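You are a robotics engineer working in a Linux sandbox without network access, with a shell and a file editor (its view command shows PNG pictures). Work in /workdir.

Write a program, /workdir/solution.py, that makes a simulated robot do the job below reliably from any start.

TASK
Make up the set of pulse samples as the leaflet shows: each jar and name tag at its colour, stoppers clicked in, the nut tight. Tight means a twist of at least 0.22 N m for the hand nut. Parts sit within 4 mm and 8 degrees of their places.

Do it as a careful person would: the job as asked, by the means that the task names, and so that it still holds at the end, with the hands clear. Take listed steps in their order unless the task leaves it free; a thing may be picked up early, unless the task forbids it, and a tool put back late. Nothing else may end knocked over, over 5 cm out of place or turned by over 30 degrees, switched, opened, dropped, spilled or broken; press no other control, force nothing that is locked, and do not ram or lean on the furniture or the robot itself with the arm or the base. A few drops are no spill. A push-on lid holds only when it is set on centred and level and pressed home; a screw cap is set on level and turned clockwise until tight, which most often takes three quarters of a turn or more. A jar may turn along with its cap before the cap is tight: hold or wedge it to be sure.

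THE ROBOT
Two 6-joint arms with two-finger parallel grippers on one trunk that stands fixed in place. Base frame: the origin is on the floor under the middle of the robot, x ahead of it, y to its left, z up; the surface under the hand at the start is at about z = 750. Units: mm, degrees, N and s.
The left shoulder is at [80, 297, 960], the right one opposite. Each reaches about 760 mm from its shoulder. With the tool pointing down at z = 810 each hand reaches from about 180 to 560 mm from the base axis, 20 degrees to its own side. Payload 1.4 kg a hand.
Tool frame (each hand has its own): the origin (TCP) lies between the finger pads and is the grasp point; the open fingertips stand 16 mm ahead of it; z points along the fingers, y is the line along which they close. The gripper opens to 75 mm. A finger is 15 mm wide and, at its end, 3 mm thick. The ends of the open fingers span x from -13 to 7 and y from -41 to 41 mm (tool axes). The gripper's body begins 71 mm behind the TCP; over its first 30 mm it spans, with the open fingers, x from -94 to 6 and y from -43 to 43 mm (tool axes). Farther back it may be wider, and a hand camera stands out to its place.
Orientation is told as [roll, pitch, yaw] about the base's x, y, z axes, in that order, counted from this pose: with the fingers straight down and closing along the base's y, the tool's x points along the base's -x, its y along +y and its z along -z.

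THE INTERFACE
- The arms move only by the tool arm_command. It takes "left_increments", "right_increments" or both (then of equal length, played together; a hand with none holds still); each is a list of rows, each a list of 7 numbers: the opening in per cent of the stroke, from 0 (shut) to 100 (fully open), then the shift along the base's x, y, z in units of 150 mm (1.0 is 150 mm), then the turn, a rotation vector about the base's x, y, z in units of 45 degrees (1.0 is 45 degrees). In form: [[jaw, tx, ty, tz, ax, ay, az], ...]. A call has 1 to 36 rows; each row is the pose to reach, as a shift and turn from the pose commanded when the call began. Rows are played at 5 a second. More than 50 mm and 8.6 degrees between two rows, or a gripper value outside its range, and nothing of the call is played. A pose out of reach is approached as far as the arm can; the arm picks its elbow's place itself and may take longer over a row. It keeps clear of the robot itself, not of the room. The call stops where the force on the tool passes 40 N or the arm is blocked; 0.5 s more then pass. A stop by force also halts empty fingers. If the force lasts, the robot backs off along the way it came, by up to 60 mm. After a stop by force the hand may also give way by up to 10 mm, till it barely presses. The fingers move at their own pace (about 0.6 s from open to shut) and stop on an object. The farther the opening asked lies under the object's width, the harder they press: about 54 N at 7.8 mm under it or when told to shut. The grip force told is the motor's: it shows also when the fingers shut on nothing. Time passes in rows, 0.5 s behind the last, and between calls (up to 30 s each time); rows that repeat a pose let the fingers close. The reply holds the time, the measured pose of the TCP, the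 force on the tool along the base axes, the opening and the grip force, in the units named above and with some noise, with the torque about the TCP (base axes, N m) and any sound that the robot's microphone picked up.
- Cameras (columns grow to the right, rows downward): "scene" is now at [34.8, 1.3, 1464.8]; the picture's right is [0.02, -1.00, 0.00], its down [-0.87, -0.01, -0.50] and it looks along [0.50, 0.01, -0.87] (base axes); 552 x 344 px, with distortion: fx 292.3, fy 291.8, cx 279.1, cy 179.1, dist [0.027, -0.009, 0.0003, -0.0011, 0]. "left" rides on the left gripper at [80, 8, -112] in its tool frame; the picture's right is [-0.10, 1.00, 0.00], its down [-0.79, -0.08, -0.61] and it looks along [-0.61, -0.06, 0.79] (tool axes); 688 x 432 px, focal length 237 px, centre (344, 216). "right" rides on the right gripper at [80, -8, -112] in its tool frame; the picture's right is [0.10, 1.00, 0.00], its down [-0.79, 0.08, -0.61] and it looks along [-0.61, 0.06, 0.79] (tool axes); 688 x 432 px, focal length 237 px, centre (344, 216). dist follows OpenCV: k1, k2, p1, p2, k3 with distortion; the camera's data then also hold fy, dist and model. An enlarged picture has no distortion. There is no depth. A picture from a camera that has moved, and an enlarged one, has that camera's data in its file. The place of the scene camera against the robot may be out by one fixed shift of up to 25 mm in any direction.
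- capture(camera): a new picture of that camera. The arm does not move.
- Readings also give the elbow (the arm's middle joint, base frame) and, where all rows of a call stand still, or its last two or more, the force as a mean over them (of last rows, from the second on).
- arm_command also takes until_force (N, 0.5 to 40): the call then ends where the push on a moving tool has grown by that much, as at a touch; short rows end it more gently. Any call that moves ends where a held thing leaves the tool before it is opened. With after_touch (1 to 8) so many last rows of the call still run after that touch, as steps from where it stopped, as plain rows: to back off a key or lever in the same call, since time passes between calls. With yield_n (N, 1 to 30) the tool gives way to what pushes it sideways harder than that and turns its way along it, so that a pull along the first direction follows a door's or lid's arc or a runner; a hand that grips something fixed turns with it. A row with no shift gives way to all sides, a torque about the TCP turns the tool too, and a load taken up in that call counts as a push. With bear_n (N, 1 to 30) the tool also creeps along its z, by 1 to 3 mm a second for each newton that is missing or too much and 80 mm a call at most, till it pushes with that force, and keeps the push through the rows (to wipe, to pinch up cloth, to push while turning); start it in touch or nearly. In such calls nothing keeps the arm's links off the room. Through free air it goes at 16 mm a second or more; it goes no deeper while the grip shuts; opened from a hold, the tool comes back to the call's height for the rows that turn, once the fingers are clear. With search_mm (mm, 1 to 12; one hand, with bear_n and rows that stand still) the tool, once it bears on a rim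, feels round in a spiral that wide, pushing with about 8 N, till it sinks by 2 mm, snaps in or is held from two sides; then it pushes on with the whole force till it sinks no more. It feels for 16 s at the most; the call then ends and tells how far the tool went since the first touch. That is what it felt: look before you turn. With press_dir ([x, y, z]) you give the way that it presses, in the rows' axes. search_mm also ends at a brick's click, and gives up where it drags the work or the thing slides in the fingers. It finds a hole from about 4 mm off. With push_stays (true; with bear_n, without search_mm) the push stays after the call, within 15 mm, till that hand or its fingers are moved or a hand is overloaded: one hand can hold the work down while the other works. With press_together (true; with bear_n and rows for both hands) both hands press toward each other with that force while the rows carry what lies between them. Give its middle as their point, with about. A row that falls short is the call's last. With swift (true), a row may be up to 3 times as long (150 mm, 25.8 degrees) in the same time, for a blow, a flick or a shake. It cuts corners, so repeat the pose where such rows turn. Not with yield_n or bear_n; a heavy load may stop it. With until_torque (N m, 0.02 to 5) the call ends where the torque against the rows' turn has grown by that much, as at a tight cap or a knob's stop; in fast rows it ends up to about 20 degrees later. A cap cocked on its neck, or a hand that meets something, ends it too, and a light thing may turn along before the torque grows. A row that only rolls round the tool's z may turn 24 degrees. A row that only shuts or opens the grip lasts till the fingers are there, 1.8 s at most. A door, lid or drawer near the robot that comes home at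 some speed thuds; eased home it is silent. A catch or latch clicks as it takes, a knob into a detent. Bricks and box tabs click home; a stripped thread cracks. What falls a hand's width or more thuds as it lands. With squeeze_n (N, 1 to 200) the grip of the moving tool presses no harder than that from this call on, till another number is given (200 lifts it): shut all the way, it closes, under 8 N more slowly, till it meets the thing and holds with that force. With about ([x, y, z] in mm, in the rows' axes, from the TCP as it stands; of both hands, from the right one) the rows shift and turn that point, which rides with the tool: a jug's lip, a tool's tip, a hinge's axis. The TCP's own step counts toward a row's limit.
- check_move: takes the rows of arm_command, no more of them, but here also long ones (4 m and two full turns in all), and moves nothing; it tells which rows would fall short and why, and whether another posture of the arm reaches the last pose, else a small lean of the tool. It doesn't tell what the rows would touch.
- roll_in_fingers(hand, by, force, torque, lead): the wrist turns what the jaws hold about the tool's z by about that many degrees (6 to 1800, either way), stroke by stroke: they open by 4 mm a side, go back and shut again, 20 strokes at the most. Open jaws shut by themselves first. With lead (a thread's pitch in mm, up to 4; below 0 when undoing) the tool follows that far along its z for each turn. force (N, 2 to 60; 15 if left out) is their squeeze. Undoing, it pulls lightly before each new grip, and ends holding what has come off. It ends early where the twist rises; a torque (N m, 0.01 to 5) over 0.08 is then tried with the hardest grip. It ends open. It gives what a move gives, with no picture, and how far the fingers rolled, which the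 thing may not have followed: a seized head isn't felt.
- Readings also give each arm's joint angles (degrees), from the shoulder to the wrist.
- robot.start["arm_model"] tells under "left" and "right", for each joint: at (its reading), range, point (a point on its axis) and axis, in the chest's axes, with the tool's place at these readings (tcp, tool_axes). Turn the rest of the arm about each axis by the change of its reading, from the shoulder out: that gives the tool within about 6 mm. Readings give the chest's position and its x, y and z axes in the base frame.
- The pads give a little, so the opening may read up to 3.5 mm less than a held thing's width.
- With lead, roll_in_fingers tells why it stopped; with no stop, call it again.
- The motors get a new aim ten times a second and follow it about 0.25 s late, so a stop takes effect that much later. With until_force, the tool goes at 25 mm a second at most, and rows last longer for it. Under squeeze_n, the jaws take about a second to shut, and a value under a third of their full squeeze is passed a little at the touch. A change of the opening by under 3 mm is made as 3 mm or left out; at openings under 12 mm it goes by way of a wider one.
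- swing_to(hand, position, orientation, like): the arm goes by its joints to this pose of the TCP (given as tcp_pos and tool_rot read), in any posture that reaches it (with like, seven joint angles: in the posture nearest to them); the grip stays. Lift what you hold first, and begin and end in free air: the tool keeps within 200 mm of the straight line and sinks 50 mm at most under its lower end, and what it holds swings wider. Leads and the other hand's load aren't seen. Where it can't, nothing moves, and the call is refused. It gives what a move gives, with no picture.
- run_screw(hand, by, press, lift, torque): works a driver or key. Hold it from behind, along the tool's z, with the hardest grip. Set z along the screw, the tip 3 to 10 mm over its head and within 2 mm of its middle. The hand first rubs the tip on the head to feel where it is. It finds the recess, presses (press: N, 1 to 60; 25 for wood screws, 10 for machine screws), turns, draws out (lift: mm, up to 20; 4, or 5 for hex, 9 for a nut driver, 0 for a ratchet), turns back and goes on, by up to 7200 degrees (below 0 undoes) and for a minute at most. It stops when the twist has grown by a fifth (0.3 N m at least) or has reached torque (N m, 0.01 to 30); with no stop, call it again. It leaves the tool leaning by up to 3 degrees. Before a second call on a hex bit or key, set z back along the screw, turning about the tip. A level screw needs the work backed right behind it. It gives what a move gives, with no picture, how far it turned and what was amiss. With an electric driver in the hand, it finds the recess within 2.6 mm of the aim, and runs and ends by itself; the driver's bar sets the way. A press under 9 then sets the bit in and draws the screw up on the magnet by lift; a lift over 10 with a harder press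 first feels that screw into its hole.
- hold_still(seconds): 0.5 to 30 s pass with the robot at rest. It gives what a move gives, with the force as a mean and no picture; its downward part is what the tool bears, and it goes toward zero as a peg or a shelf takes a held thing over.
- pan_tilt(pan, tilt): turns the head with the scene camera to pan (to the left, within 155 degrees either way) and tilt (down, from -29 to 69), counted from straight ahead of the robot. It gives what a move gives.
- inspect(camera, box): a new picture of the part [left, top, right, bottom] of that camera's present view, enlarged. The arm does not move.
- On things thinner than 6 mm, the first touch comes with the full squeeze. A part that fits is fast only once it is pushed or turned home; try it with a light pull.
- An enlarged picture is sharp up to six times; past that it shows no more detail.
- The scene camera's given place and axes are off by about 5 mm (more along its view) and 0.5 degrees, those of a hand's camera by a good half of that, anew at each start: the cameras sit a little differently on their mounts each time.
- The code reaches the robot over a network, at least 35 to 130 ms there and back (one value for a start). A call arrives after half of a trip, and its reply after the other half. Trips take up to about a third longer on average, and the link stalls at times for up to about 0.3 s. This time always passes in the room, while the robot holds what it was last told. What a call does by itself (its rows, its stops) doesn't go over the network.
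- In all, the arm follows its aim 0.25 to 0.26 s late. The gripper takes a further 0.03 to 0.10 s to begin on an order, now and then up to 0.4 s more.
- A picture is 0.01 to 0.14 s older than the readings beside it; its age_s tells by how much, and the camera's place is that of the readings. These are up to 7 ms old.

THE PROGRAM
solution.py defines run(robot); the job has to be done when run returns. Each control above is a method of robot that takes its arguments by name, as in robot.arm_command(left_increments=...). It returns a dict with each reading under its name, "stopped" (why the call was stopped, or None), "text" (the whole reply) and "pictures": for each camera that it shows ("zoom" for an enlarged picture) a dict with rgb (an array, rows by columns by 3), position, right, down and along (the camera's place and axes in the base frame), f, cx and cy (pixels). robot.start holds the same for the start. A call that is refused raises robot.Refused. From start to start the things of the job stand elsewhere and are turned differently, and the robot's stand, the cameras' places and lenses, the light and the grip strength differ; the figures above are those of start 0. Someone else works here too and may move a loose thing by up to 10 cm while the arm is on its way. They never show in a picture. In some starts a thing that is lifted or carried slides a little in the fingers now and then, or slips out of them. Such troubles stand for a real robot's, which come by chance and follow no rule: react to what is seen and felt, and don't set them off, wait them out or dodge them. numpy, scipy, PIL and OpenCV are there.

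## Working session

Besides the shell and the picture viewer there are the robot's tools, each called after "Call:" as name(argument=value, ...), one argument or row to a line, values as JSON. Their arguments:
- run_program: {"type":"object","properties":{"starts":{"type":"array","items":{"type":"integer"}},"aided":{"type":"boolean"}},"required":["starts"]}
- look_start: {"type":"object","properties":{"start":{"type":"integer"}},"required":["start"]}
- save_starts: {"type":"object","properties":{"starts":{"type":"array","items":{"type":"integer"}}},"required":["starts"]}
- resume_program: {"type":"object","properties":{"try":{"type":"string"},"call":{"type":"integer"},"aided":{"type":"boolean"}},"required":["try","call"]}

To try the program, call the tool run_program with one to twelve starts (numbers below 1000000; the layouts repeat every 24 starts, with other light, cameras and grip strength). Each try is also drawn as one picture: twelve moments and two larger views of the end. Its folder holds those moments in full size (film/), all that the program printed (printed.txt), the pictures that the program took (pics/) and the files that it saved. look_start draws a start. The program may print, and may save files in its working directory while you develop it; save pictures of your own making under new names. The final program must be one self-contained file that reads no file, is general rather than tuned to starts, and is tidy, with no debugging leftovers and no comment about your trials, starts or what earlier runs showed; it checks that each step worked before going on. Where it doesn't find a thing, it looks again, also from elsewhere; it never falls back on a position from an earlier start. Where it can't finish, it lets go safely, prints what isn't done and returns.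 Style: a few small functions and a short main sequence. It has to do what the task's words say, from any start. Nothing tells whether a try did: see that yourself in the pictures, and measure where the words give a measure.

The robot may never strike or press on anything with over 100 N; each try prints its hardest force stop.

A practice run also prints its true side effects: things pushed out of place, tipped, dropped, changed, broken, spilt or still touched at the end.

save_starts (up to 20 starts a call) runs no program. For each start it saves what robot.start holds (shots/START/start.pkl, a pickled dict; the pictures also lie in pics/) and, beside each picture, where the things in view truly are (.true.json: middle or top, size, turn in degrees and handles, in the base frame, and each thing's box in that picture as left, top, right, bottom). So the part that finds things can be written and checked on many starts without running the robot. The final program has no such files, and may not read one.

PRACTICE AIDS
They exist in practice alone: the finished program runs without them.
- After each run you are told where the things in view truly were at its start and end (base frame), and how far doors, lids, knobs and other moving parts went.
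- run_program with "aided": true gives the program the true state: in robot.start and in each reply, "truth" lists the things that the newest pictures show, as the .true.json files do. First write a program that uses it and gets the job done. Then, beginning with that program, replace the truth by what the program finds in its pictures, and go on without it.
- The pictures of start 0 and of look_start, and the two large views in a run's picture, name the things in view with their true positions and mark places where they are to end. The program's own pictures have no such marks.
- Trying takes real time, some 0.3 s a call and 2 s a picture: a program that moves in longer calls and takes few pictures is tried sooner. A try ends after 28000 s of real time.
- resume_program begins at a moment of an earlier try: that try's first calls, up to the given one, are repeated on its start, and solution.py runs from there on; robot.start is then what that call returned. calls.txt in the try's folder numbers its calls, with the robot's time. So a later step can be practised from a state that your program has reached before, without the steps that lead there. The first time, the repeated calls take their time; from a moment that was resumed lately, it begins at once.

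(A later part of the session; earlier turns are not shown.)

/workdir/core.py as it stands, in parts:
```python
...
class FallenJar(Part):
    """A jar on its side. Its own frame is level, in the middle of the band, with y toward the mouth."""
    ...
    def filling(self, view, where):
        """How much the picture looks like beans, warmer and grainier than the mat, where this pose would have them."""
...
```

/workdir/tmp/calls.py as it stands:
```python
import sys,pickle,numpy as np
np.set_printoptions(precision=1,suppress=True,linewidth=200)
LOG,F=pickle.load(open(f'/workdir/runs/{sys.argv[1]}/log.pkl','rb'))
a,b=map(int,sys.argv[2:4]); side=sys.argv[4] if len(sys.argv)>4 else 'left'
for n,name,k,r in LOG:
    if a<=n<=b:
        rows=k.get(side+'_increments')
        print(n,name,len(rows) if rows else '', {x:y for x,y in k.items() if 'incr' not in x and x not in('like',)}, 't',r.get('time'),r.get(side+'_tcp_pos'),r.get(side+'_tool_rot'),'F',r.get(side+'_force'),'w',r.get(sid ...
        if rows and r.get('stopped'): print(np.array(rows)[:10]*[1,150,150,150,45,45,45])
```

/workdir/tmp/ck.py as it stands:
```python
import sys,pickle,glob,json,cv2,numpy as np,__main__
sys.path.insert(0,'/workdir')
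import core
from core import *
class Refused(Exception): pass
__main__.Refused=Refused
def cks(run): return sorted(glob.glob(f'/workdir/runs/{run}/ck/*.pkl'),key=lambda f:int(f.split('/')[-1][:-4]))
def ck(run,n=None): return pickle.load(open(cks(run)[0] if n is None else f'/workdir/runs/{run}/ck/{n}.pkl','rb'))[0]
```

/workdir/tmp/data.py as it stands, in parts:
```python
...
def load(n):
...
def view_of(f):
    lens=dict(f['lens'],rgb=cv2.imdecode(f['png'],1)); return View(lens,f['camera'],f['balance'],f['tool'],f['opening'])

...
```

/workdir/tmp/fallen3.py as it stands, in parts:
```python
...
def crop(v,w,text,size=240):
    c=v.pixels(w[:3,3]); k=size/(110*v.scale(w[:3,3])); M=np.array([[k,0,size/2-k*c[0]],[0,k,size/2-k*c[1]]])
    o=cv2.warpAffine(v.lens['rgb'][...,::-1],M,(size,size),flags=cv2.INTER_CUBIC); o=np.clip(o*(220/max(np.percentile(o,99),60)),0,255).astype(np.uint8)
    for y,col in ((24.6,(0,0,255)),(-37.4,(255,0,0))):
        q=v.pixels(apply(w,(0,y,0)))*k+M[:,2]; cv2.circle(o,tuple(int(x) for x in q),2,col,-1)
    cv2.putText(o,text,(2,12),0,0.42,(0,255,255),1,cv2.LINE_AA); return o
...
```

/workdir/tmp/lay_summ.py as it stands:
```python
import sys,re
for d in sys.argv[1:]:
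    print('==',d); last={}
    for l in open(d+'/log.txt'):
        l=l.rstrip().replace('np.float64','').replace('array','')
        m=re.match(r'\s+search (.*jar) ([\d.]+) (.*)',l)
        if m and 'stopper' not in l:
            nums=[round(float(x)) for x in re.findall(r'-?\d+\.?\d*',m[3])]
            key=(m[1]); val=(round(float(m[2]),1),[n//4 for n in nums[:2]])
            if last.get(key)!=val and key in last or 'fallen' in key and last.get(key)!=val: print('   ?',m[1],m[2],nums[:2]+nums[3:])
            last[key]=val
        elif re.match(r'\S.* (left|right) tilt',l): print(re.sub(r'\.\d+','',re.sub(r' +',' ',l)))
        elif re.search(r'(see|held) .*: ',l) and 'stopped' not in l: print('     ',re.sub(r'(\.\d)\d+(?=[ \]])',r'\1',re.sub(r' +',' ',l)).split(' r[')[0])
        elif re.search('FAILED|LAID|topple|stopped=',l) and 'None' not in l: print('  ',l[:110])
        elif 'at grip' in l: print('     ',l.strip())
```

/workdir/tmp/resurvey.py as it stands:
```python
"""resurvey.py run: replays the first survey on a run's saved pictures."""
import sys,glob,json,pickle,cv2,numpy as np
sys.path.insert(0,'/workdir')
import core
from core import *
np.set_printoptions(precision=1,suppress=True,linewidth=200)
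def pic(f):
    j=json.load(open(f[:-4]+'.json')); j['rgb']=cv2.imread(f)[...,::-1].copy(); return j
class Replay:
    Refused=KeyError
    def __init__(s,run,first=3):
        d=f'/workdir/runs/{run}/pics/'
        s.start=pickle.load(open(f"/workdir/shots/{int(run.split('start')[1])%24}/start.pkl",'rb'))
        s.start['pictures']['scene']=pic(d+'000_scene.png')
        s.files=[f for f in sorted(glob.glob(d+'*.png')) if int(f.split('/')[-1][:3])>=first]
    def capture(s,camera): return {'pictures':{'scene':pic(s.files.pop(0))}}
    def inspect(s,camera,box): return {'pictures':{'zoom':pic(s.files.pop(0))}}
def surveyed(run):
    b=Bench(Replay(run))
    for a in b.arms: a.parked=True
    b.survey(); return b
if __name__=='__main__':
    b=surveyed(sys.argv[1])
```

```bash
cd /workdir; for s in 293 299 301; do python3 tmp/lay_summ.py runs/057_start$s | cut -c1-130 | awk '/LAID/{f=1} f||/==|topple|\?/' | head -70; done
```

```text
== runs/057_start293
   ? fallen red jar 0.0 []
   ? yellow jar 0.64 [465, 465]
   topple the left arm cannot reach [358. 236. 807.]
   ? green jar 0.0 []
   ? fallen green jar 0.0 []
   ? yellow jar 0.65 [465, 465]
   ? black jar 0.56 [499, 342]
   topple a move of the left arm fell short: stopped in row 9 (left hand): the force on the tool passed its limit
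   ? yellow jar 0.64 [465, 465]
   topple the yellow jar is not where it was
   ? yellow jar 0.32 [465, 465]
   LAID 114
   ? green jar 0.29 [327, 90]
   ? red jar 0.62 [223, 172]
orange jar left tilt 15 [286 372 750. ] -> [298. 0. 750.]
       [135] see orange jar: 0.5 d[-1.6 1.1 -0.0]
   FAILED the orange jar is not where it was
      [136] arm_command stopped=stopped in row 22 (left hand): the force on the tool passed its limit at 51 N (th
   ? green jar 0.66 [306, 406]
   ? orange jar 0.31 [287, 374]
   ? fallen orange jar 0.0 []
   ? red jar 0.0 []
   ? red jar 0.63 [222, 171]
orange jar left tilt 15 [287 373 750. ] -> [298. 0. 750.]
       [171] see orange jar: 0.6 d[-1.1 0.9 0.6]
       [179] see orange jar: 0.3 d[ 6.6 -6.1 1.5]
      at grip [ 8.4   0.79 13.6 ]
       [187] see orange jar: 0.3 d[ 4.3 -5.8 1.4]
      at grip [ 8.06  1.73 12.66]
       [195] see orange jar: 0.2 d[-0.1 -5.9 -2.0]
      at grip [ 9.23  2.73 11.53]
   FAILED the fingers do not get down round the orange jar
   ? green jar 0.64 [324, 421]
   ? orange jar 0.32 [303, 380]
   ? fallen orange jar 0.24 [307, 389, 33]
   ? red jar 0.0 []
   ? red jar 0.63 [222, 171]
orange jar left tilt 15 [303 380 750. ] -> [298. 0. 750.]
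       [231] see orange jar: 0.7 d[-0.8 0.7 0.2]
       [238] see orange jar: 0.6 d[ 4.0 -2.8 0.1]
      at grip [-0.44 -1.68 13.49]
       [245] see orange jar: 0.4 d[ 6.6 -5.6 1.7]
      at grip [18.79  5.63 15.71]
       [253] see orange jar: 0.2 d[-6.4 -6.1 -3.6]
      at grip [19.21  6.23 15.18]
   FAILED the fingers do not get down round the orange jar
   ? green jar 0.64 [350, 424]
   ? orange jar 0.63 [316, 384]
   ? red jar 0.0 []
   ? red jar 0.64 [222, 171]
orange jar left tilt 15 [315 384 750. ] -> [298. 0. 750.]
       [289] see orange jar: 0.7 d[-1.2 0.6 0.2]
       [297] see orange jar: 0.3 d[-3.8 1.7 -4.0]
      at grip [40.38 13.45 14.94]
       [307] see orange jar: 0.6 d[ 7.2 -0.5 -1.2]
      at grip [ 6.52  2.53 13.91]
       [318] see orange jar: 0.3 d[ 8.1 -1.8 2.7]
      at grip [ 7.17  2.54 12.65]
   FAILED the fingers do not get down round the orange jar
   ? green jar 0.65 [355, 427]
   ? orange jar 0.64 [327, 388]
   ? red jar 0.0 []
   ? red jar 0.64 [222, 171]
orange jar left tilt 15 [327 388 750. ] -> [298. 0. 750.]
       [354] see orange jar: 0.7 d[-0.6 1.0 0.1]
       [361] see orange jar: 0.7 d[ 3.3 -0.4 -1.2]
      at grip [ 1.17 -0.71 15.05]
       [368] see orange jar: 0.2 d[-3.7 -0.1 -0.5]
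      at grip [24.66  6.45 17.84]
== runs/057_start299
   topple the red jar is not where it was
   ? red jar 0.65 [322, 348]
   topple the left arm cannot reach [491. 601. 807.]
   ? yellow jar 0.0 []
   ? fallen yellow jar 0.0 []
   topple the white jar is not where it was
   ? black jar 0.64 [540, 503]
   ? white jar 0.33 [507, 698]
   LAID 110
   ? yellow jar 0.4 [458, 534]
red jar left tilt 15 [322 348 750. ] -> [459. 234 757 ]
       [131] see red jar: 0.5 d[-1.0 -0.1 3.3]
      [134] arm_command stopped=stopped in row 9 (left hand): the force on the tool passed its limit at 46 N (the
   FAILED a move of the left arm fell short: stopped in row 9 (left hand): the force on the tool passed its limit
       [137] held yellow jar: 0.2 d[-0. 0.1 0.3]
       [137] held yellow jar: 0.9 d[-14.5 -0.2 3.6]
   ? red jar 0.65 [392, 361]
   ? yellow jar 0.0 []
   ? black jar 0.65 [540, 503]
   ? white jar 0.34 [508, 698]
red jar left tilt 15 [391 360 750. ] -> [458 234 757 ]
       [174] see red jar: 0.6 d[-1.7 0.7 1.4]
       [180] see red jar: 0.4 d[2.7 1.1 3.7]
      at grip [ 5.94  2.11 15.45]
       [188] see red jar: 0.2 d[-5.0 2.2 -2.5]
      at grip [15.29  3.05 16.1 ]
       [196] see red jar: 0.6 d[9.3 0.2 0.1 ]
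      at grip [ 5.2  -0.24 12.72]
   FAILED the fingers do not get down round the red jar
   ? red jar 0.65 [402, 364]
   ? black jar 0.64 [540, 503]
red jar left tilt 15 [402 363 750. ] -> [458 234 757 ]
       [232] see red jar: 0.7 d[-2.2 -0.2 1.9]
       [237] see red jar: 0.7 d[ 2.4 0.6 -0.9 ]
      at grip [ 1.29 -0.13 14.44]
       [245] see red jar: 0.7 d[ 2.8 0.4 -0.3]
      at grip [ 5.28  0.49 15.32]
       [252] see red jar: 0.4 d[ 5.9 -1. 2.6]
      at grip [15.89  3.38 15.88]
   FAILED the fingers do not get down round the red jar
   ? red jar 0.65 [410, 365]
   ? yellow jar 0.7 [450, 403]
   ? black jar 0.65 [540, 503]
   ? white jar 0.32 [591, 697]
red jar left tilt 15 [410 365 750. ] -> [458 234 757 ]
       [270] see red jar: 0.7 d[-1.7 1.1 1.8 ]
       [276] see red jar: 0.7 d[ 1.1 -0.0 -0.9]
      at grip [ 4.75 -0.43 13.83]
       [283] see red jar: 0.4 d[ 3.6 -0.8 2.2]
      at grip [10.18  2.85 14.07]
       [291] see red jar: 0.4 d[ 7.0 -3.4 1.2]
      at grip [11.38  2.83 13.25]
   FAILED the fingers do not get down round the red jar
   ? green jar 0.5 [519, 413]
   ? red jar 0.65 [417, 366]
   ? yellow jar 0.7 [458, 404]
   ? black jar 0.64 [540, 503]
   ? white jar 0.34 [508, 698]
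red jar left tilt 15 [416 366 750. ] -> [458 234 757 ]
       [309] see red jar: 0.8 d[-1.2 1.1 1.2]
       [315] see red jar: 0.7 d[ 1.1 -0.0 -0.7]
      at grip [ 3.83 -0.73 13.81]
       [322] see red jar: 0.8 d[ 1.4 -1.1 -0.0]
      at grip [ 4.22 -1.54 13.88]
       [329] see red jar: 0.7 d[ 1.7 -0.9 -0.1]
      at grip [ 3.33 -0.52 13.59]
   FAILED the fingers do not get down round the red jar
   ? red jar 0.65 [422, 368]
   ? yellow jar 0.7 [462, 407]
== runs/057_start301
   topple the left arm cannot reach [310. 229. 807.]
   ? red jar 0.0 []
   ? fallen red jar 0.0 []
   topple the fingers do not get down round the black jar
   ? black jar 0.54 [530, 336]
   topple a move of the left arm fell short: stopped in row 10 (left hand): the force on the tool passed its limi
   ? orange jar 0.65 [347, 361]
   ? black jar 0.56 [530, 336]
   ? white jar 0.46 [398, 228]
   LAID 136
   ? red jar 0.31 [727, 236]
white jar left tilt 15 [397 227 750. ] -> [330. 148. 750.]
       [157] see white jar: 0.6 d[-0.8 0.6 1.9]
      [161] arm_command stopped=stopped in row 10 (left hand): the force on the tool passed its limit at 41 N (th
   FAILED a move of the left arm fell short: stopped in row 10 (left hand): the force on the tool passed its limi
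      [163] arm_command stopped=stopped in row 15 (left hand): the force on the tool passed its limit at 40 N (th
   ? orange jar 0.64 [347, 361]
   ? red jar 0.62 [389, 232]
   ? black jar 0.54 [530, 336]
   ? white jar 0.37 [318, 257]
   ? fallen white jar 0.65 [328, 260, -98]
red jar left tilt 15 [389 232 750. ] -> [458 57 757]
       [180] see red jar: 0.9 d[-1.9 0.6 1.1]
       [184] see red jar: 0.9 d[ 0.6 -0.0 -0.6]
      at grip [-2.1  -0.59 -1.46]
       [188] held red jar: 0.8 d[-0.2 0.2 -0.3]
       [195] see red jar: 0.8 d[-1.5 0.9 1.7]
black jar left tilt 15 [530 336 750. ] -> [458 123 757]
       [197] see black jar: 0.9 d[-0.7 1.0 1.3]
       [201] see black jar: 0.9 d[ 0.5 -0.3 -0.0]
      at grip [0.38 1.06 2.07]
       [205] held black jar: 0.8 d[-0.5 0.2 -0.2]
       [213] see black jar: 0.8 d[-2.2 0.9 1.1]
fallen white jar left tilt 30 [328 260 772 ] -> [502. 396. 787]
       [215] see fallen white jar: 1.0 d[-0.1 -1.0 2.2]
       [218] see fallen white jar: 0.9 d[ 0.2 0.3 -0.3]
      at grip [ 1.02  0.62 -0.44]
       [222] held fallen white jar: 0.8 d[-0.1 -1.0 0.1 ]
       [226] see white jar: 0.8 d[ 0.7 -0.6 -0.4]
white jar left tilt 15 [502 395 749] -> [298. 0. 750.]
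       [228] see white jar: 0.9 d[1.4 1.2 2.3]
       [230] see white jar: 0.9 d[ 0.0 0.0 -0.9]
      at grip [0.42 0.74 3.76]
       [234] held white jar: 0.8 d[0.0 0.1 0.6]
       [238] see white jar: 0.9 d[1.3 0.6 1.4]
white jar right tilt 15 [299 -0 751] -> [ 458 -174 757]
       [243] see white jar: 0.8 d[-1.0 0.6 -0.3 ]
       [245] see white jar: 0.8 d[-0.1 -1. -0.6]
      at grip [-2.83 -0.74 -0.17]
       [249] held white jar: 0.8 d[0.3 0.0 0.3]
       [255] see white jar: 0.9 d[-0.6 0.4 1.4]
```

```bash
cd /workdir; for s in 292 294 300 303; do python3 tmp/lay_summ.py runs/057_start$s | cut -c1-130 | awk '/LAID/{f=1} f||/==|topple|\? fallen/' | grep -v "see .*: \(0.[789]\|1.0\)\|held .*: \(0.[789]\|1.0\)" | head -48; done
```

```text
== runs/057_start292
   topple the left arm cannot reach [336. 481. 807.]
   topple the fingers do not get down round the orange jar
   topple the fingers do not get down round the yellow jar
   ? fallen orange jar 0.74 [323, 571, -44]
   ? fallen yellow jar 0.71 [537, 520, -64]
   LAID 160
white jar left tilt 52 [606 714 750. ] -> [298. 0. 750.]
       [163] see white jar: 0.2 d[ 2.8 -2.6 1.5]
   FAILED the white jar is not where it was
       [165] held white jar: 0.2 d[-0.2 0.1 0.3]
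       [165] held white jar: 0.5 d[-15.1 0.1 5.0]
   ? white jar 0.51 [560, 668]
white jar left tilt 35 [560 668 750. ] -> [468 19 757]
      at grip [-1.34 -0.84  0.54]
fallen yellow jar left tilt 15 [537 519 772 ] -> [318. 296. 772]
      at grip [-0.53  0.53  1.41]
fallen yellow jar left tilt 30 [317 297 773] -> [526. 528. 787]
      at grip [-0.69 -0.35 -0.42]
yellow jar left tilt 15 [526 528 749] -> [468 85 757]
      at grip [0.53 0.92 5.38]
fallen orange jar left tilt 0 [323 571 772 ] -> [318. 296. 772]
      at grip [0.39 1.21 2.53]
fallen orange jar left tilt 30 [319 296 774] -> [526. 528. 787]
      at grip [-1.4   0.43  0.6 ]
orange jar left tilt 20 [525 528 749] -> [468 -46 757]
      at grip [-0.    0.41  4.66]
== runs/057_start294
   topple the left arm cannot reach [410. 408. 807.]
   topple the red jar is not where it was
   LAID 119
red jar left tilt 15 [311 226 750. ] -> [471 153 757]
       [122] see red jar: 0.5 d[0.1 0.3 1.6]
       [129] see red jar: 0.3 d[5.2 4.1 1.0]
      at grip [-32.3   10.71   3.8 ]
       [135] see red jar: 0.3 d[4.2 3.9 2.0]
      at grip [-31.96  10.78   3.9 ]
       [142] see red jar: 0.3 d[5.5 3.8 1.1 ]
      at grip [-33.16  10.68   4.06]
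   FAILED the fingers do not get down round the red jar
       [145] held white jar: 0.3 d[0.1 0.0 0.0]
       [145] held white jar: 0.5 d[6.7 0.0 6.4]
   ? red jar 0.31 [222, 246]
   ? fallen red jar 0.97 [211, 258, -109]
   ? white jar 0.39 [287, 235]
white jar left tilt 25 [287 235 750. ] -> [471 -78 757]
      at grip [-2.03 -0.08  0.24]
black jar left tilt 40 [687 293 750. ] -> [298. 0. 750.]
       [184] see black jar: 0.3 d[-12.6 6.5 -3.3]
   FAILED the black jar is not where it was
   ? black jar 0.29 [688, 294]
   ? fallen black jar 0.71 [525, 398, -84]
fallen black jar left tilt 15 [525 397 772 ] -> [350. 348. 772]
      at grip [1.92 1.77 0.42]
fallen black jar left tilt 30 [355 349 773] -> [478. 428. 787]
fallen black jar left tilt 30 [355 349 774] -> [478. 428. 787]
      at grip [-0.54  0.56  1.2 ]
black jar left tilt 15 [478 428 748] -> [471 219 757]
      at grip [-0.9   0.37  3.22]
fallen red jar left tilt 30 [210 258 772 ] -> [478. 428. 787]
      at grip [-0.4  -0.75  1.08]
red jar left tilt 15 [478 428 748] -> [471 153 757]
      at grip [3.06 1.55 5.53]
== runs/057_start300
   topple the right arm cannot reach [305. 189. 807.]
   ? fallen white jar 0.26 [665, -82, 69]
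   ? fallen yellow jar 0.82 [404, 314, 123]
   ? fallen yellow jar 0.81 [405, 311, 123]
   LAID 131
   ? white jar 0.57 [484, -495]
white jar right tilt 15 [ 483 -494 750. ] -> [ 452 -184 757]
       [152] see white jar: 0.2 d[ 5.5 -0.3 -1.8]
   FAILED the white jar is not where it was
       [154] held white jar: 0.3 d[-0.0 -0.1 -0.3]
   ? yellow jar 0.24 [427, 324]
   ? black jar 0.36 [705, 177]
   ? white jar 0.31 [484, -494]
   ? fallen white jar 0.36 [488, -498, 45]
white jar right tilt 15 [ 484 -493 750. ] -> [ 452 -184 757]
      at grip [ 1.86 -0.53  3.1 ]
black jar left tilt 44 [705 177 750. ] -> [298. 0. 750.]
       [220] see black jar: 0.2 d[5.9 4.0 2.3]
   FAILED the black jar is not where it was
   ? yellow jar 0.23 [428, 322]
   ? black jar 0.29 [704, 177]
   ? fallen black jar 0.69 [555, 243, 53]
fallen black jar left tilt 15 [554 242 772 ] -> [346. 372. 772]
fallen black jar left tilt 15 [554 244 773] -> [346. 372. 772]
      at grip [2.53 1.56 1.46]
       [247] held fallen black jar: 0.4 d[-0.2 -0.0 0.0]
fallen black jar left tilt 30 [345 375 774] -> [478. 428. 787]
fallen black jar left tilt 0 [347 375 774] -> [306. 280. 772]
      at grip [-1.24  0.64  1.28]
       [264] held fallen black jar: 0.4 d[ 0.0 -0.0 -0.2]
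fallen black jar left tilt 30 [306 281 774 ] -> [478. 428. 787]
      [270] swing_to stopped=stopped (left hand): the arm was blocked (hand on the robot's body); the commanded p
   FAILED a move of the left arm fell short: out of reach
   ? green jar 0.68 [480, 250]
   ? fallen black jar 0.75 [308, 282, 180]
fallen black jar left tilt 30 [308 282 772 ] -> [478. 428. 787]
      at grip [-0.11 -1.36  1.6 ]
       [293] held fallen black jar: 0.4 d[ 0.0 0.0 -0.8]
black jar left tilt 15 [478 432 749] -> [454 113 757]
      at grip [1.21 0.96 4.61]
fallen yellow jar left tilt 0 [404 311 772 ] -> [346. 372. 772]
fallen yellow jar left tilt 30 [403 311 772] -> [478. 428. 787]
fallen yellow jar left tilt 0 [404 311 773] -> [346. 372. 772]
      at grip [-0.56  1.29  0.85]
fallen yellow jar left tilt 30 [346 372 774] -> [478. 428. 787]
   FAILED the left arm cannot reach [347. 367. 848.]
   ? green jar 0.68 [479, 250]
== runs/057_start303
   topple the orange jar is not where it was
   topple the left arm cannot reach [318. 433. 807.]
   ? fallen red jar 0.0 []
   topple the fingers do not get down round the black jar
   LAID 133
   ? red jar 0.34 [413, 507]
orange jar left tilt 15 [286 632 750. ] -> [455 -59 757]
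       [154] see orange jar: 0.6 d[0.9 1.0 2.6]
       [160] see orange jar: 0.2 d[ 5.1 -0.0 -0.9]
      at grip [-15.13 -25.86   2.86]
       [166] see orange jar: 0.2 d[-5.0 -1.8 1.3]
      at grip [-12.67 -21.46   3.39]
       [173] see orange jar: 0.2 d[-7.6 -2.2 -2.4]
      at grip [-12.15 -20.28   3.37]
   FAILED the fingers do not get down round the orange jar
       [176] held red jar: 0.3 d[ 0.1 0.1 -0.5 ]
       [176] held red jar: 0.5 d[-11.2 0.5 -22.7]
   ? orange jar 0.25 [220, 632]
   ? fallen orange jar 0.0 []
   ? red jar 0.73 [265, 610]
   ? white jar 0.49 [259, 521]
   ? orange jar 0.0 []
red jar left tilt 15 [265. 610 750. ] -> [456 238 757]
      at grip [-1.39 -0.37 -0.54]
black jar left tilt 15 [483 545 750. ] -> [456 304 757]
      at grip [-0.15  0.87  2.35]
   ? orange jar 0.26 [222, 630]
   ? yellow jar 0.69 [538, 566]
   ? orange jar 0.0 []
   ? orange jar 0.26 [219, 634]
   ? orange jar 0.0 []
   ? orange jar 0.26 [219, 634]
   ? orange jar 0.0 []
   ? orange jar 0.24 [223, 628]
   ? orange jar 0.0 []
   ? orange jar 0.26 [221, 631]
   ? orange jar 0.0 []
   ? orange jar 0.25 [221, 631]
   ? orange jar 0.0 []
   ? orange jar 0.26 [220, 632]
   ? orange jar 0.0 []
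```

```bash
cd /workdir; grep -n "fallen \(black\|yellow\) jar\( left\|:\)\|stopped=\|FAILED" runs/057_start300/log.txt | cut -c1-170 | tail -42; python3 tmp/calls.py 057_start300 262 273 left | cut -c1-220
```

```text
187:FAILED the black jar is not where it was
210:fallen black jar left tilt 15 [554.63 242.97 772.5 ] -> [346.  372.  772.5]
211:   [236] see fallen black jar: 0.97 d[1.54 0.85 0.82] r[-0.02 -0.    0.28]
212:fallen black jar left tilt 15 [554.87 244.7  773.33] -> [346.  372.  772.5]
213:   [240] see fallen black jar: 0.98 d[ 0.21 -0.03  0.08] r[ 0.   -0.    0.03]
216:   [243] see fallen black jar: 1.00 d[-0.74 -0.37 -0.66] r[-0.05  0.    0.05]
218:   [247] held fallen black jar: 0.42 d[-0.2  -0.01  0.06] r[ 0.05 -0.   -0.4 ]
219:   [247] held fallen black jar: 0.92 d[-0.22  1.41  0.74] r[-0.02  3.73 -0.65]
222:   [252] see fallen black jar: 0.96 d[-3.06  1.37  2.19] r[ 0.03 -0.    0.07]
224:fallen black jar left tilt 30 [345.65 375.33 774.69] -> [478.  428.  787.4]
225:   [254] see fallen black jar: 1.00 d[ 0.32  1.71 -0.36] r[-0.04  0.   -0.02]
226:fallen black jar left tilt 0 [347.29 375.91 774.33] -> [306.  280.  772.5]
227:   [258] see fallen black jar: 0.97 d[-0.19  1.52  0.17] r[-0.01 -0.   -0.16]
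229:   [260] see fallen black jar: 0.96 d[-0.02  0.24 -0.39] r[ 0.02 -0.    0.01]
231:   [264] held fallen black jar: 0.45 d[ 0.01 -0.06 -0.26] r[ 0.03 -0.    0.44]
232:   [264] held fallen black jar: 0.95 d[ 0.04 -2.01 -0.02] r[-0.07 -0.76 -0.8 ]
235:   [268] see fallen black jar: 0.96 d[-0.65 -1.72  1.9 ] r[-0.08  0.    0.13]
237:fallen black jar left tilt 30 [306.65 281.72 774.4 ] -> [478.  428.  787.4]
238:   [270] swing_to stopped=stopped (left hand): the arm was blocked (hand on the robot's body); the commanded pose is now the measured one []
239:FAILED a move of the left arm fell short: out of reach
262:fallen black jar left tilt 30 [308.09 282.05 772.5 ] -> [478.  428.  787.4]
263:   [286] see fallen black jar: 1.00 d[0.7  0.86 2.42] r[-0.06  0.   -0.02]
265:   [288] see fallen black jar: 1.00 d[ 0.28  0.21 -0.68] r[-0.06  0.    0.04]
267:   [293] held fallen black jar: 0.44 d[ 0.03  0.09 -0.87] r[0.15 0.   0.67]
268:   [293] held fallen black jar: 0.96 d[-0.09 -1.92  0.68] r[-0.56 -8.24  0.  ]
292:fallen yellow jar left tilt 0 [404.96 311.26 772.5 ] -> [346.  372.  772.5]
293:   [318] see fallen yellow jar: 1.00 d[0.18 0.97 0.98] r[-0.    0.   -0.29]
295:   [320] see fallen yellow jar: 0.98 d[ 0.8  -0.26 -0.7 ] r[ 0.02 -0.    0.14]
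296:fallen yellow jar left tilt 30 [403.83 311.69 772.79] -> [478.  428.  787.4]
297:   [324] see fallen yellow jar: 1.00 d[0.62 0.87 0.85] r[-0.03  0.    0.04]
298:fallen yellow jar left tilt 0 [404.89 311.64 773.63] -> [346.  372.  772.5]
299:   [328] see fallen yellow jar: 1.00 d[ 0.43  0.72 -0.18] r[-0.02 -0.   -0.05]
302:   [331] see fallen yellow jar: 0.98 d[-0.05  0.39 -0.62] r[ 0.05 -0.   -0.07]
304:   [335] held fallen yellow jar: 0.93 d[ 0.17 -1.44  0.49] r[-0.14  0.    0.15]
307:   [339] see fallen yellow jar: 1.00 d[-0.65 -0.47  2.18] r[-0.04 -0.   -0.11]
309:fallen yellow jar left tilt 30 [346.65 372.47 774.68] -> [478.  428.  787.4]
310:FAILED the left arm cannot reach [347. 367. 848.]
331:fallen yellow jar left tilt 30 [348.28 373.19 772.5 ] -> [478.  428.  787.4]
332:   [355] see fallen yellow jar: 1.00 d[0.1  0.61 1.84] r[-0.05  0.    0.14]
335:   [358] see fallen yellow jar: 1.00 d[ 0.15 -0.04 -0.28] r[-0.05 -0.    0.04]
337:   [363] held fallen yellow jar: 0.51 d[ 0.08  0.43 -0.49] r[-0.21  0.    0.67]
338:   [363] held fallen yellow jar: 1.00 d[-0.06 -1.69  0.69] r[-0.61  4.38  0.54]
262 arm_command 4 {} t 477.3 [349.0, 378.0, 804.8] [0.7, -2.2, 29.3] F [0.4, -1.0, -4.5] w 44.0 g 53.0  
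263 arm_command 30 {} t 484.0 [315.3, 277.5, 789.0] [-3.6, -1.2, 89.5] F [-0.6, 1.4, 2.0] w 44.0 g 52.5  
264 inspect  {'camera': 'left', 'box': [172, 88, 516, 304]} t None None None F None w None g None  
265 arm_command 7 {} t 486.3 [311.4, 276.0, 783.1] [-2.8, -1.0, 89.8] F [1.1, 1.9, 9.5] w 44.0 g 52.8  
266 arm_command 4 {} t 487.8 [311.0, 276.9, 781.7] [-2.8, -1.0, 90.0] F [0.2, 0.3, -1.1] w 58.8 g 0.0  
267 arm_command 8 {} t 490.0 [311.4, 278.0, 820.6] [-2.9, -1.1, 90.2] F [-1.2, 0.0, -4.6] w 58.8 g 0.1  
268 inspect  {'camera': 'left', 'box': [224, 103, 470, 257]} t None None None F None w None g None  
269 arm_command 36 {} t 498.6 [191.9, 277.9, 872.0] [-10.0, -27.5, 87.5] F [1.3, 1.8, -3.9] w 58.8 g 0.1  
270 swing_to  {'hand': 'left', 'position': [191.89995137877446, 277.89993771375134, 872.0003294089154], 'orientation': [-10.004413178605343, -27.57695580168986, 87.52255639166472]} t 499.5 [192.4, 277.6, 871.9] [-10.2, -
271 arm_command 4 {} t 500.9 [192.5, 277.4, 871.9] [-10.2, -27.4, 87.7] F [0.6, 0.8, -1.4] w 58.8 g 0.1  
272 arm_command 9 {} t 503.5 [187.6, 278.1, 910.9] [-10.8, -27.2, 86.4] F [0.6, 1.1, -3.8] w 58.8 g 0.1  
273 arm_command 1 {} t 504.3 [190.6, 277.3, 927.3] [-12.7, -26.4, 87.2] F [-2.3, -1.3, -3.2] w 58.8 g 0.0  
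```

```bash
cd /workdir/tmp; cat > fallen6.py <<'EOF'
from fallen3 import *
np.set_printoptions(precision=3)
ims=[]
for d in sorted(glob.glob('/workdir/runs/057_start*')):
    LOG,F=pickle.load(open(d+'/log.pkl','rb'))
    for f in F:
        if f['cls']=='FallenJar' and not f['held'] and f['score']>0.55 and f['colour'] not in('green',):
            v=view_of(f); w=f['where']; p=FallenJar(Jar('',f['colour'],at()))
            a,b=p.filling(v,w),p.filling(v,w@at(yaw=np.pi))
            if a-b<0.09: ims.append(crop(v,w,f"{d[-3:]}:{f['n']} {a:.2f} {b:.2f}"))
            print(d[-3:],f['n'],f['colour'],f'{a:.2f} {b:.2f}',end=' | ')
while len(ims)%6: ims.append(0*ims[0])
cv2.imwrite('/workdir/tmp/a.png',np.vstack([np.hstack(ims[i:i+6]) for i in range(0,len(ims),6)]))
EOF
python3 fallen6.py
```

```text
1.0
1.0
292 199 yellow 0.28 0.04 | 292 202 yellow 0.25 0.07 | 292 211 yellow 0.29 0.12 | 292 213 yellow 0.30 0.12 | 292 217 yellow 0.29 0.15 | 292 246 orange 0.23 0.05 | 292 249 orange 0.23 0.05 | 292 258 orange 0.28 0.08 | 292 260 orange 0.27 0.12 | 292 262 orange 0.26 0.18 | 294 200 black 0.21 0.19 | 294 203 black 0.27 0.17 | 294 211 black 0.21 0.19 | 294 213 black 0.06 0.19 | 294 218 black 0.21 0.09 | 294 221 black 0.22 0.12 | 294 247 red 0.17 0.08 | 294 249 red 0.17 0.11 | 295 206 yellow 0.25 0.06 | 295 212 yellow 0.23 0.10 | 295 221 yellow 0.24 0.08 | 295 223 yellow 0.24 0.09 | 295 227 yellow 0.24 0.12 | 300 236 black 0.18 0.22 | 300 240 black 0.22 0.20 | 300 243 black 0.26 0.23 | 300 252 black 0.25 0.20 | 300 254 black 0.09 0.19 | 300 258 black 0.18 0.17 | 300 260 black 0.20 0.18 | 300 268 black 0.18 0.15 | 300 286 black 0.21 0.08 | 300 288 black 0.21 0.15 | 300 318 yellow 0.24 0.16 | 300 320 yellow 0.18 0.23 | 300 324 yellow 0.06 0.23 | 300 328 yellow 0.24 0.17 | 300 331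 yellow 0.19 0.22 | 300 339 yellow 0.25 0.15 | 300 355 yellow 0.30 0.12 | 300 358 yellow 0.30 0.18 | 301 215 white 0.27 0.07 | 301 218 white 0.28 0.10 | 302 222 red 0.19 0.21 | 302 224 red 0.19 0.24 | 302 228 red 0.18 0.18 | 302 230 red 0.19 0.18 | 302 242 red 0.21 0.19 | 302 244 red 0.06 0.18 | 302 248 red 0.19 0.21 | 302 250 red 0.20 0.27 | 302 254 red 0.06 0.18 | 302 258 red 0.19 0.21 | 302 262 red 0.22 0.25 | 302 270 red 0.21 0.22 | 302 272 yellow 0.27 0.03 | 302 277 yellow 0.25 0.04 | 302 286 yellow 0.30 0.03 | 302 288 yellow 0.31 0.06 | 302 290 yellow 0.34 0.09 | 302 320 red 0.24 0.11 | 302 323 red 0.24 0.16 | 
```

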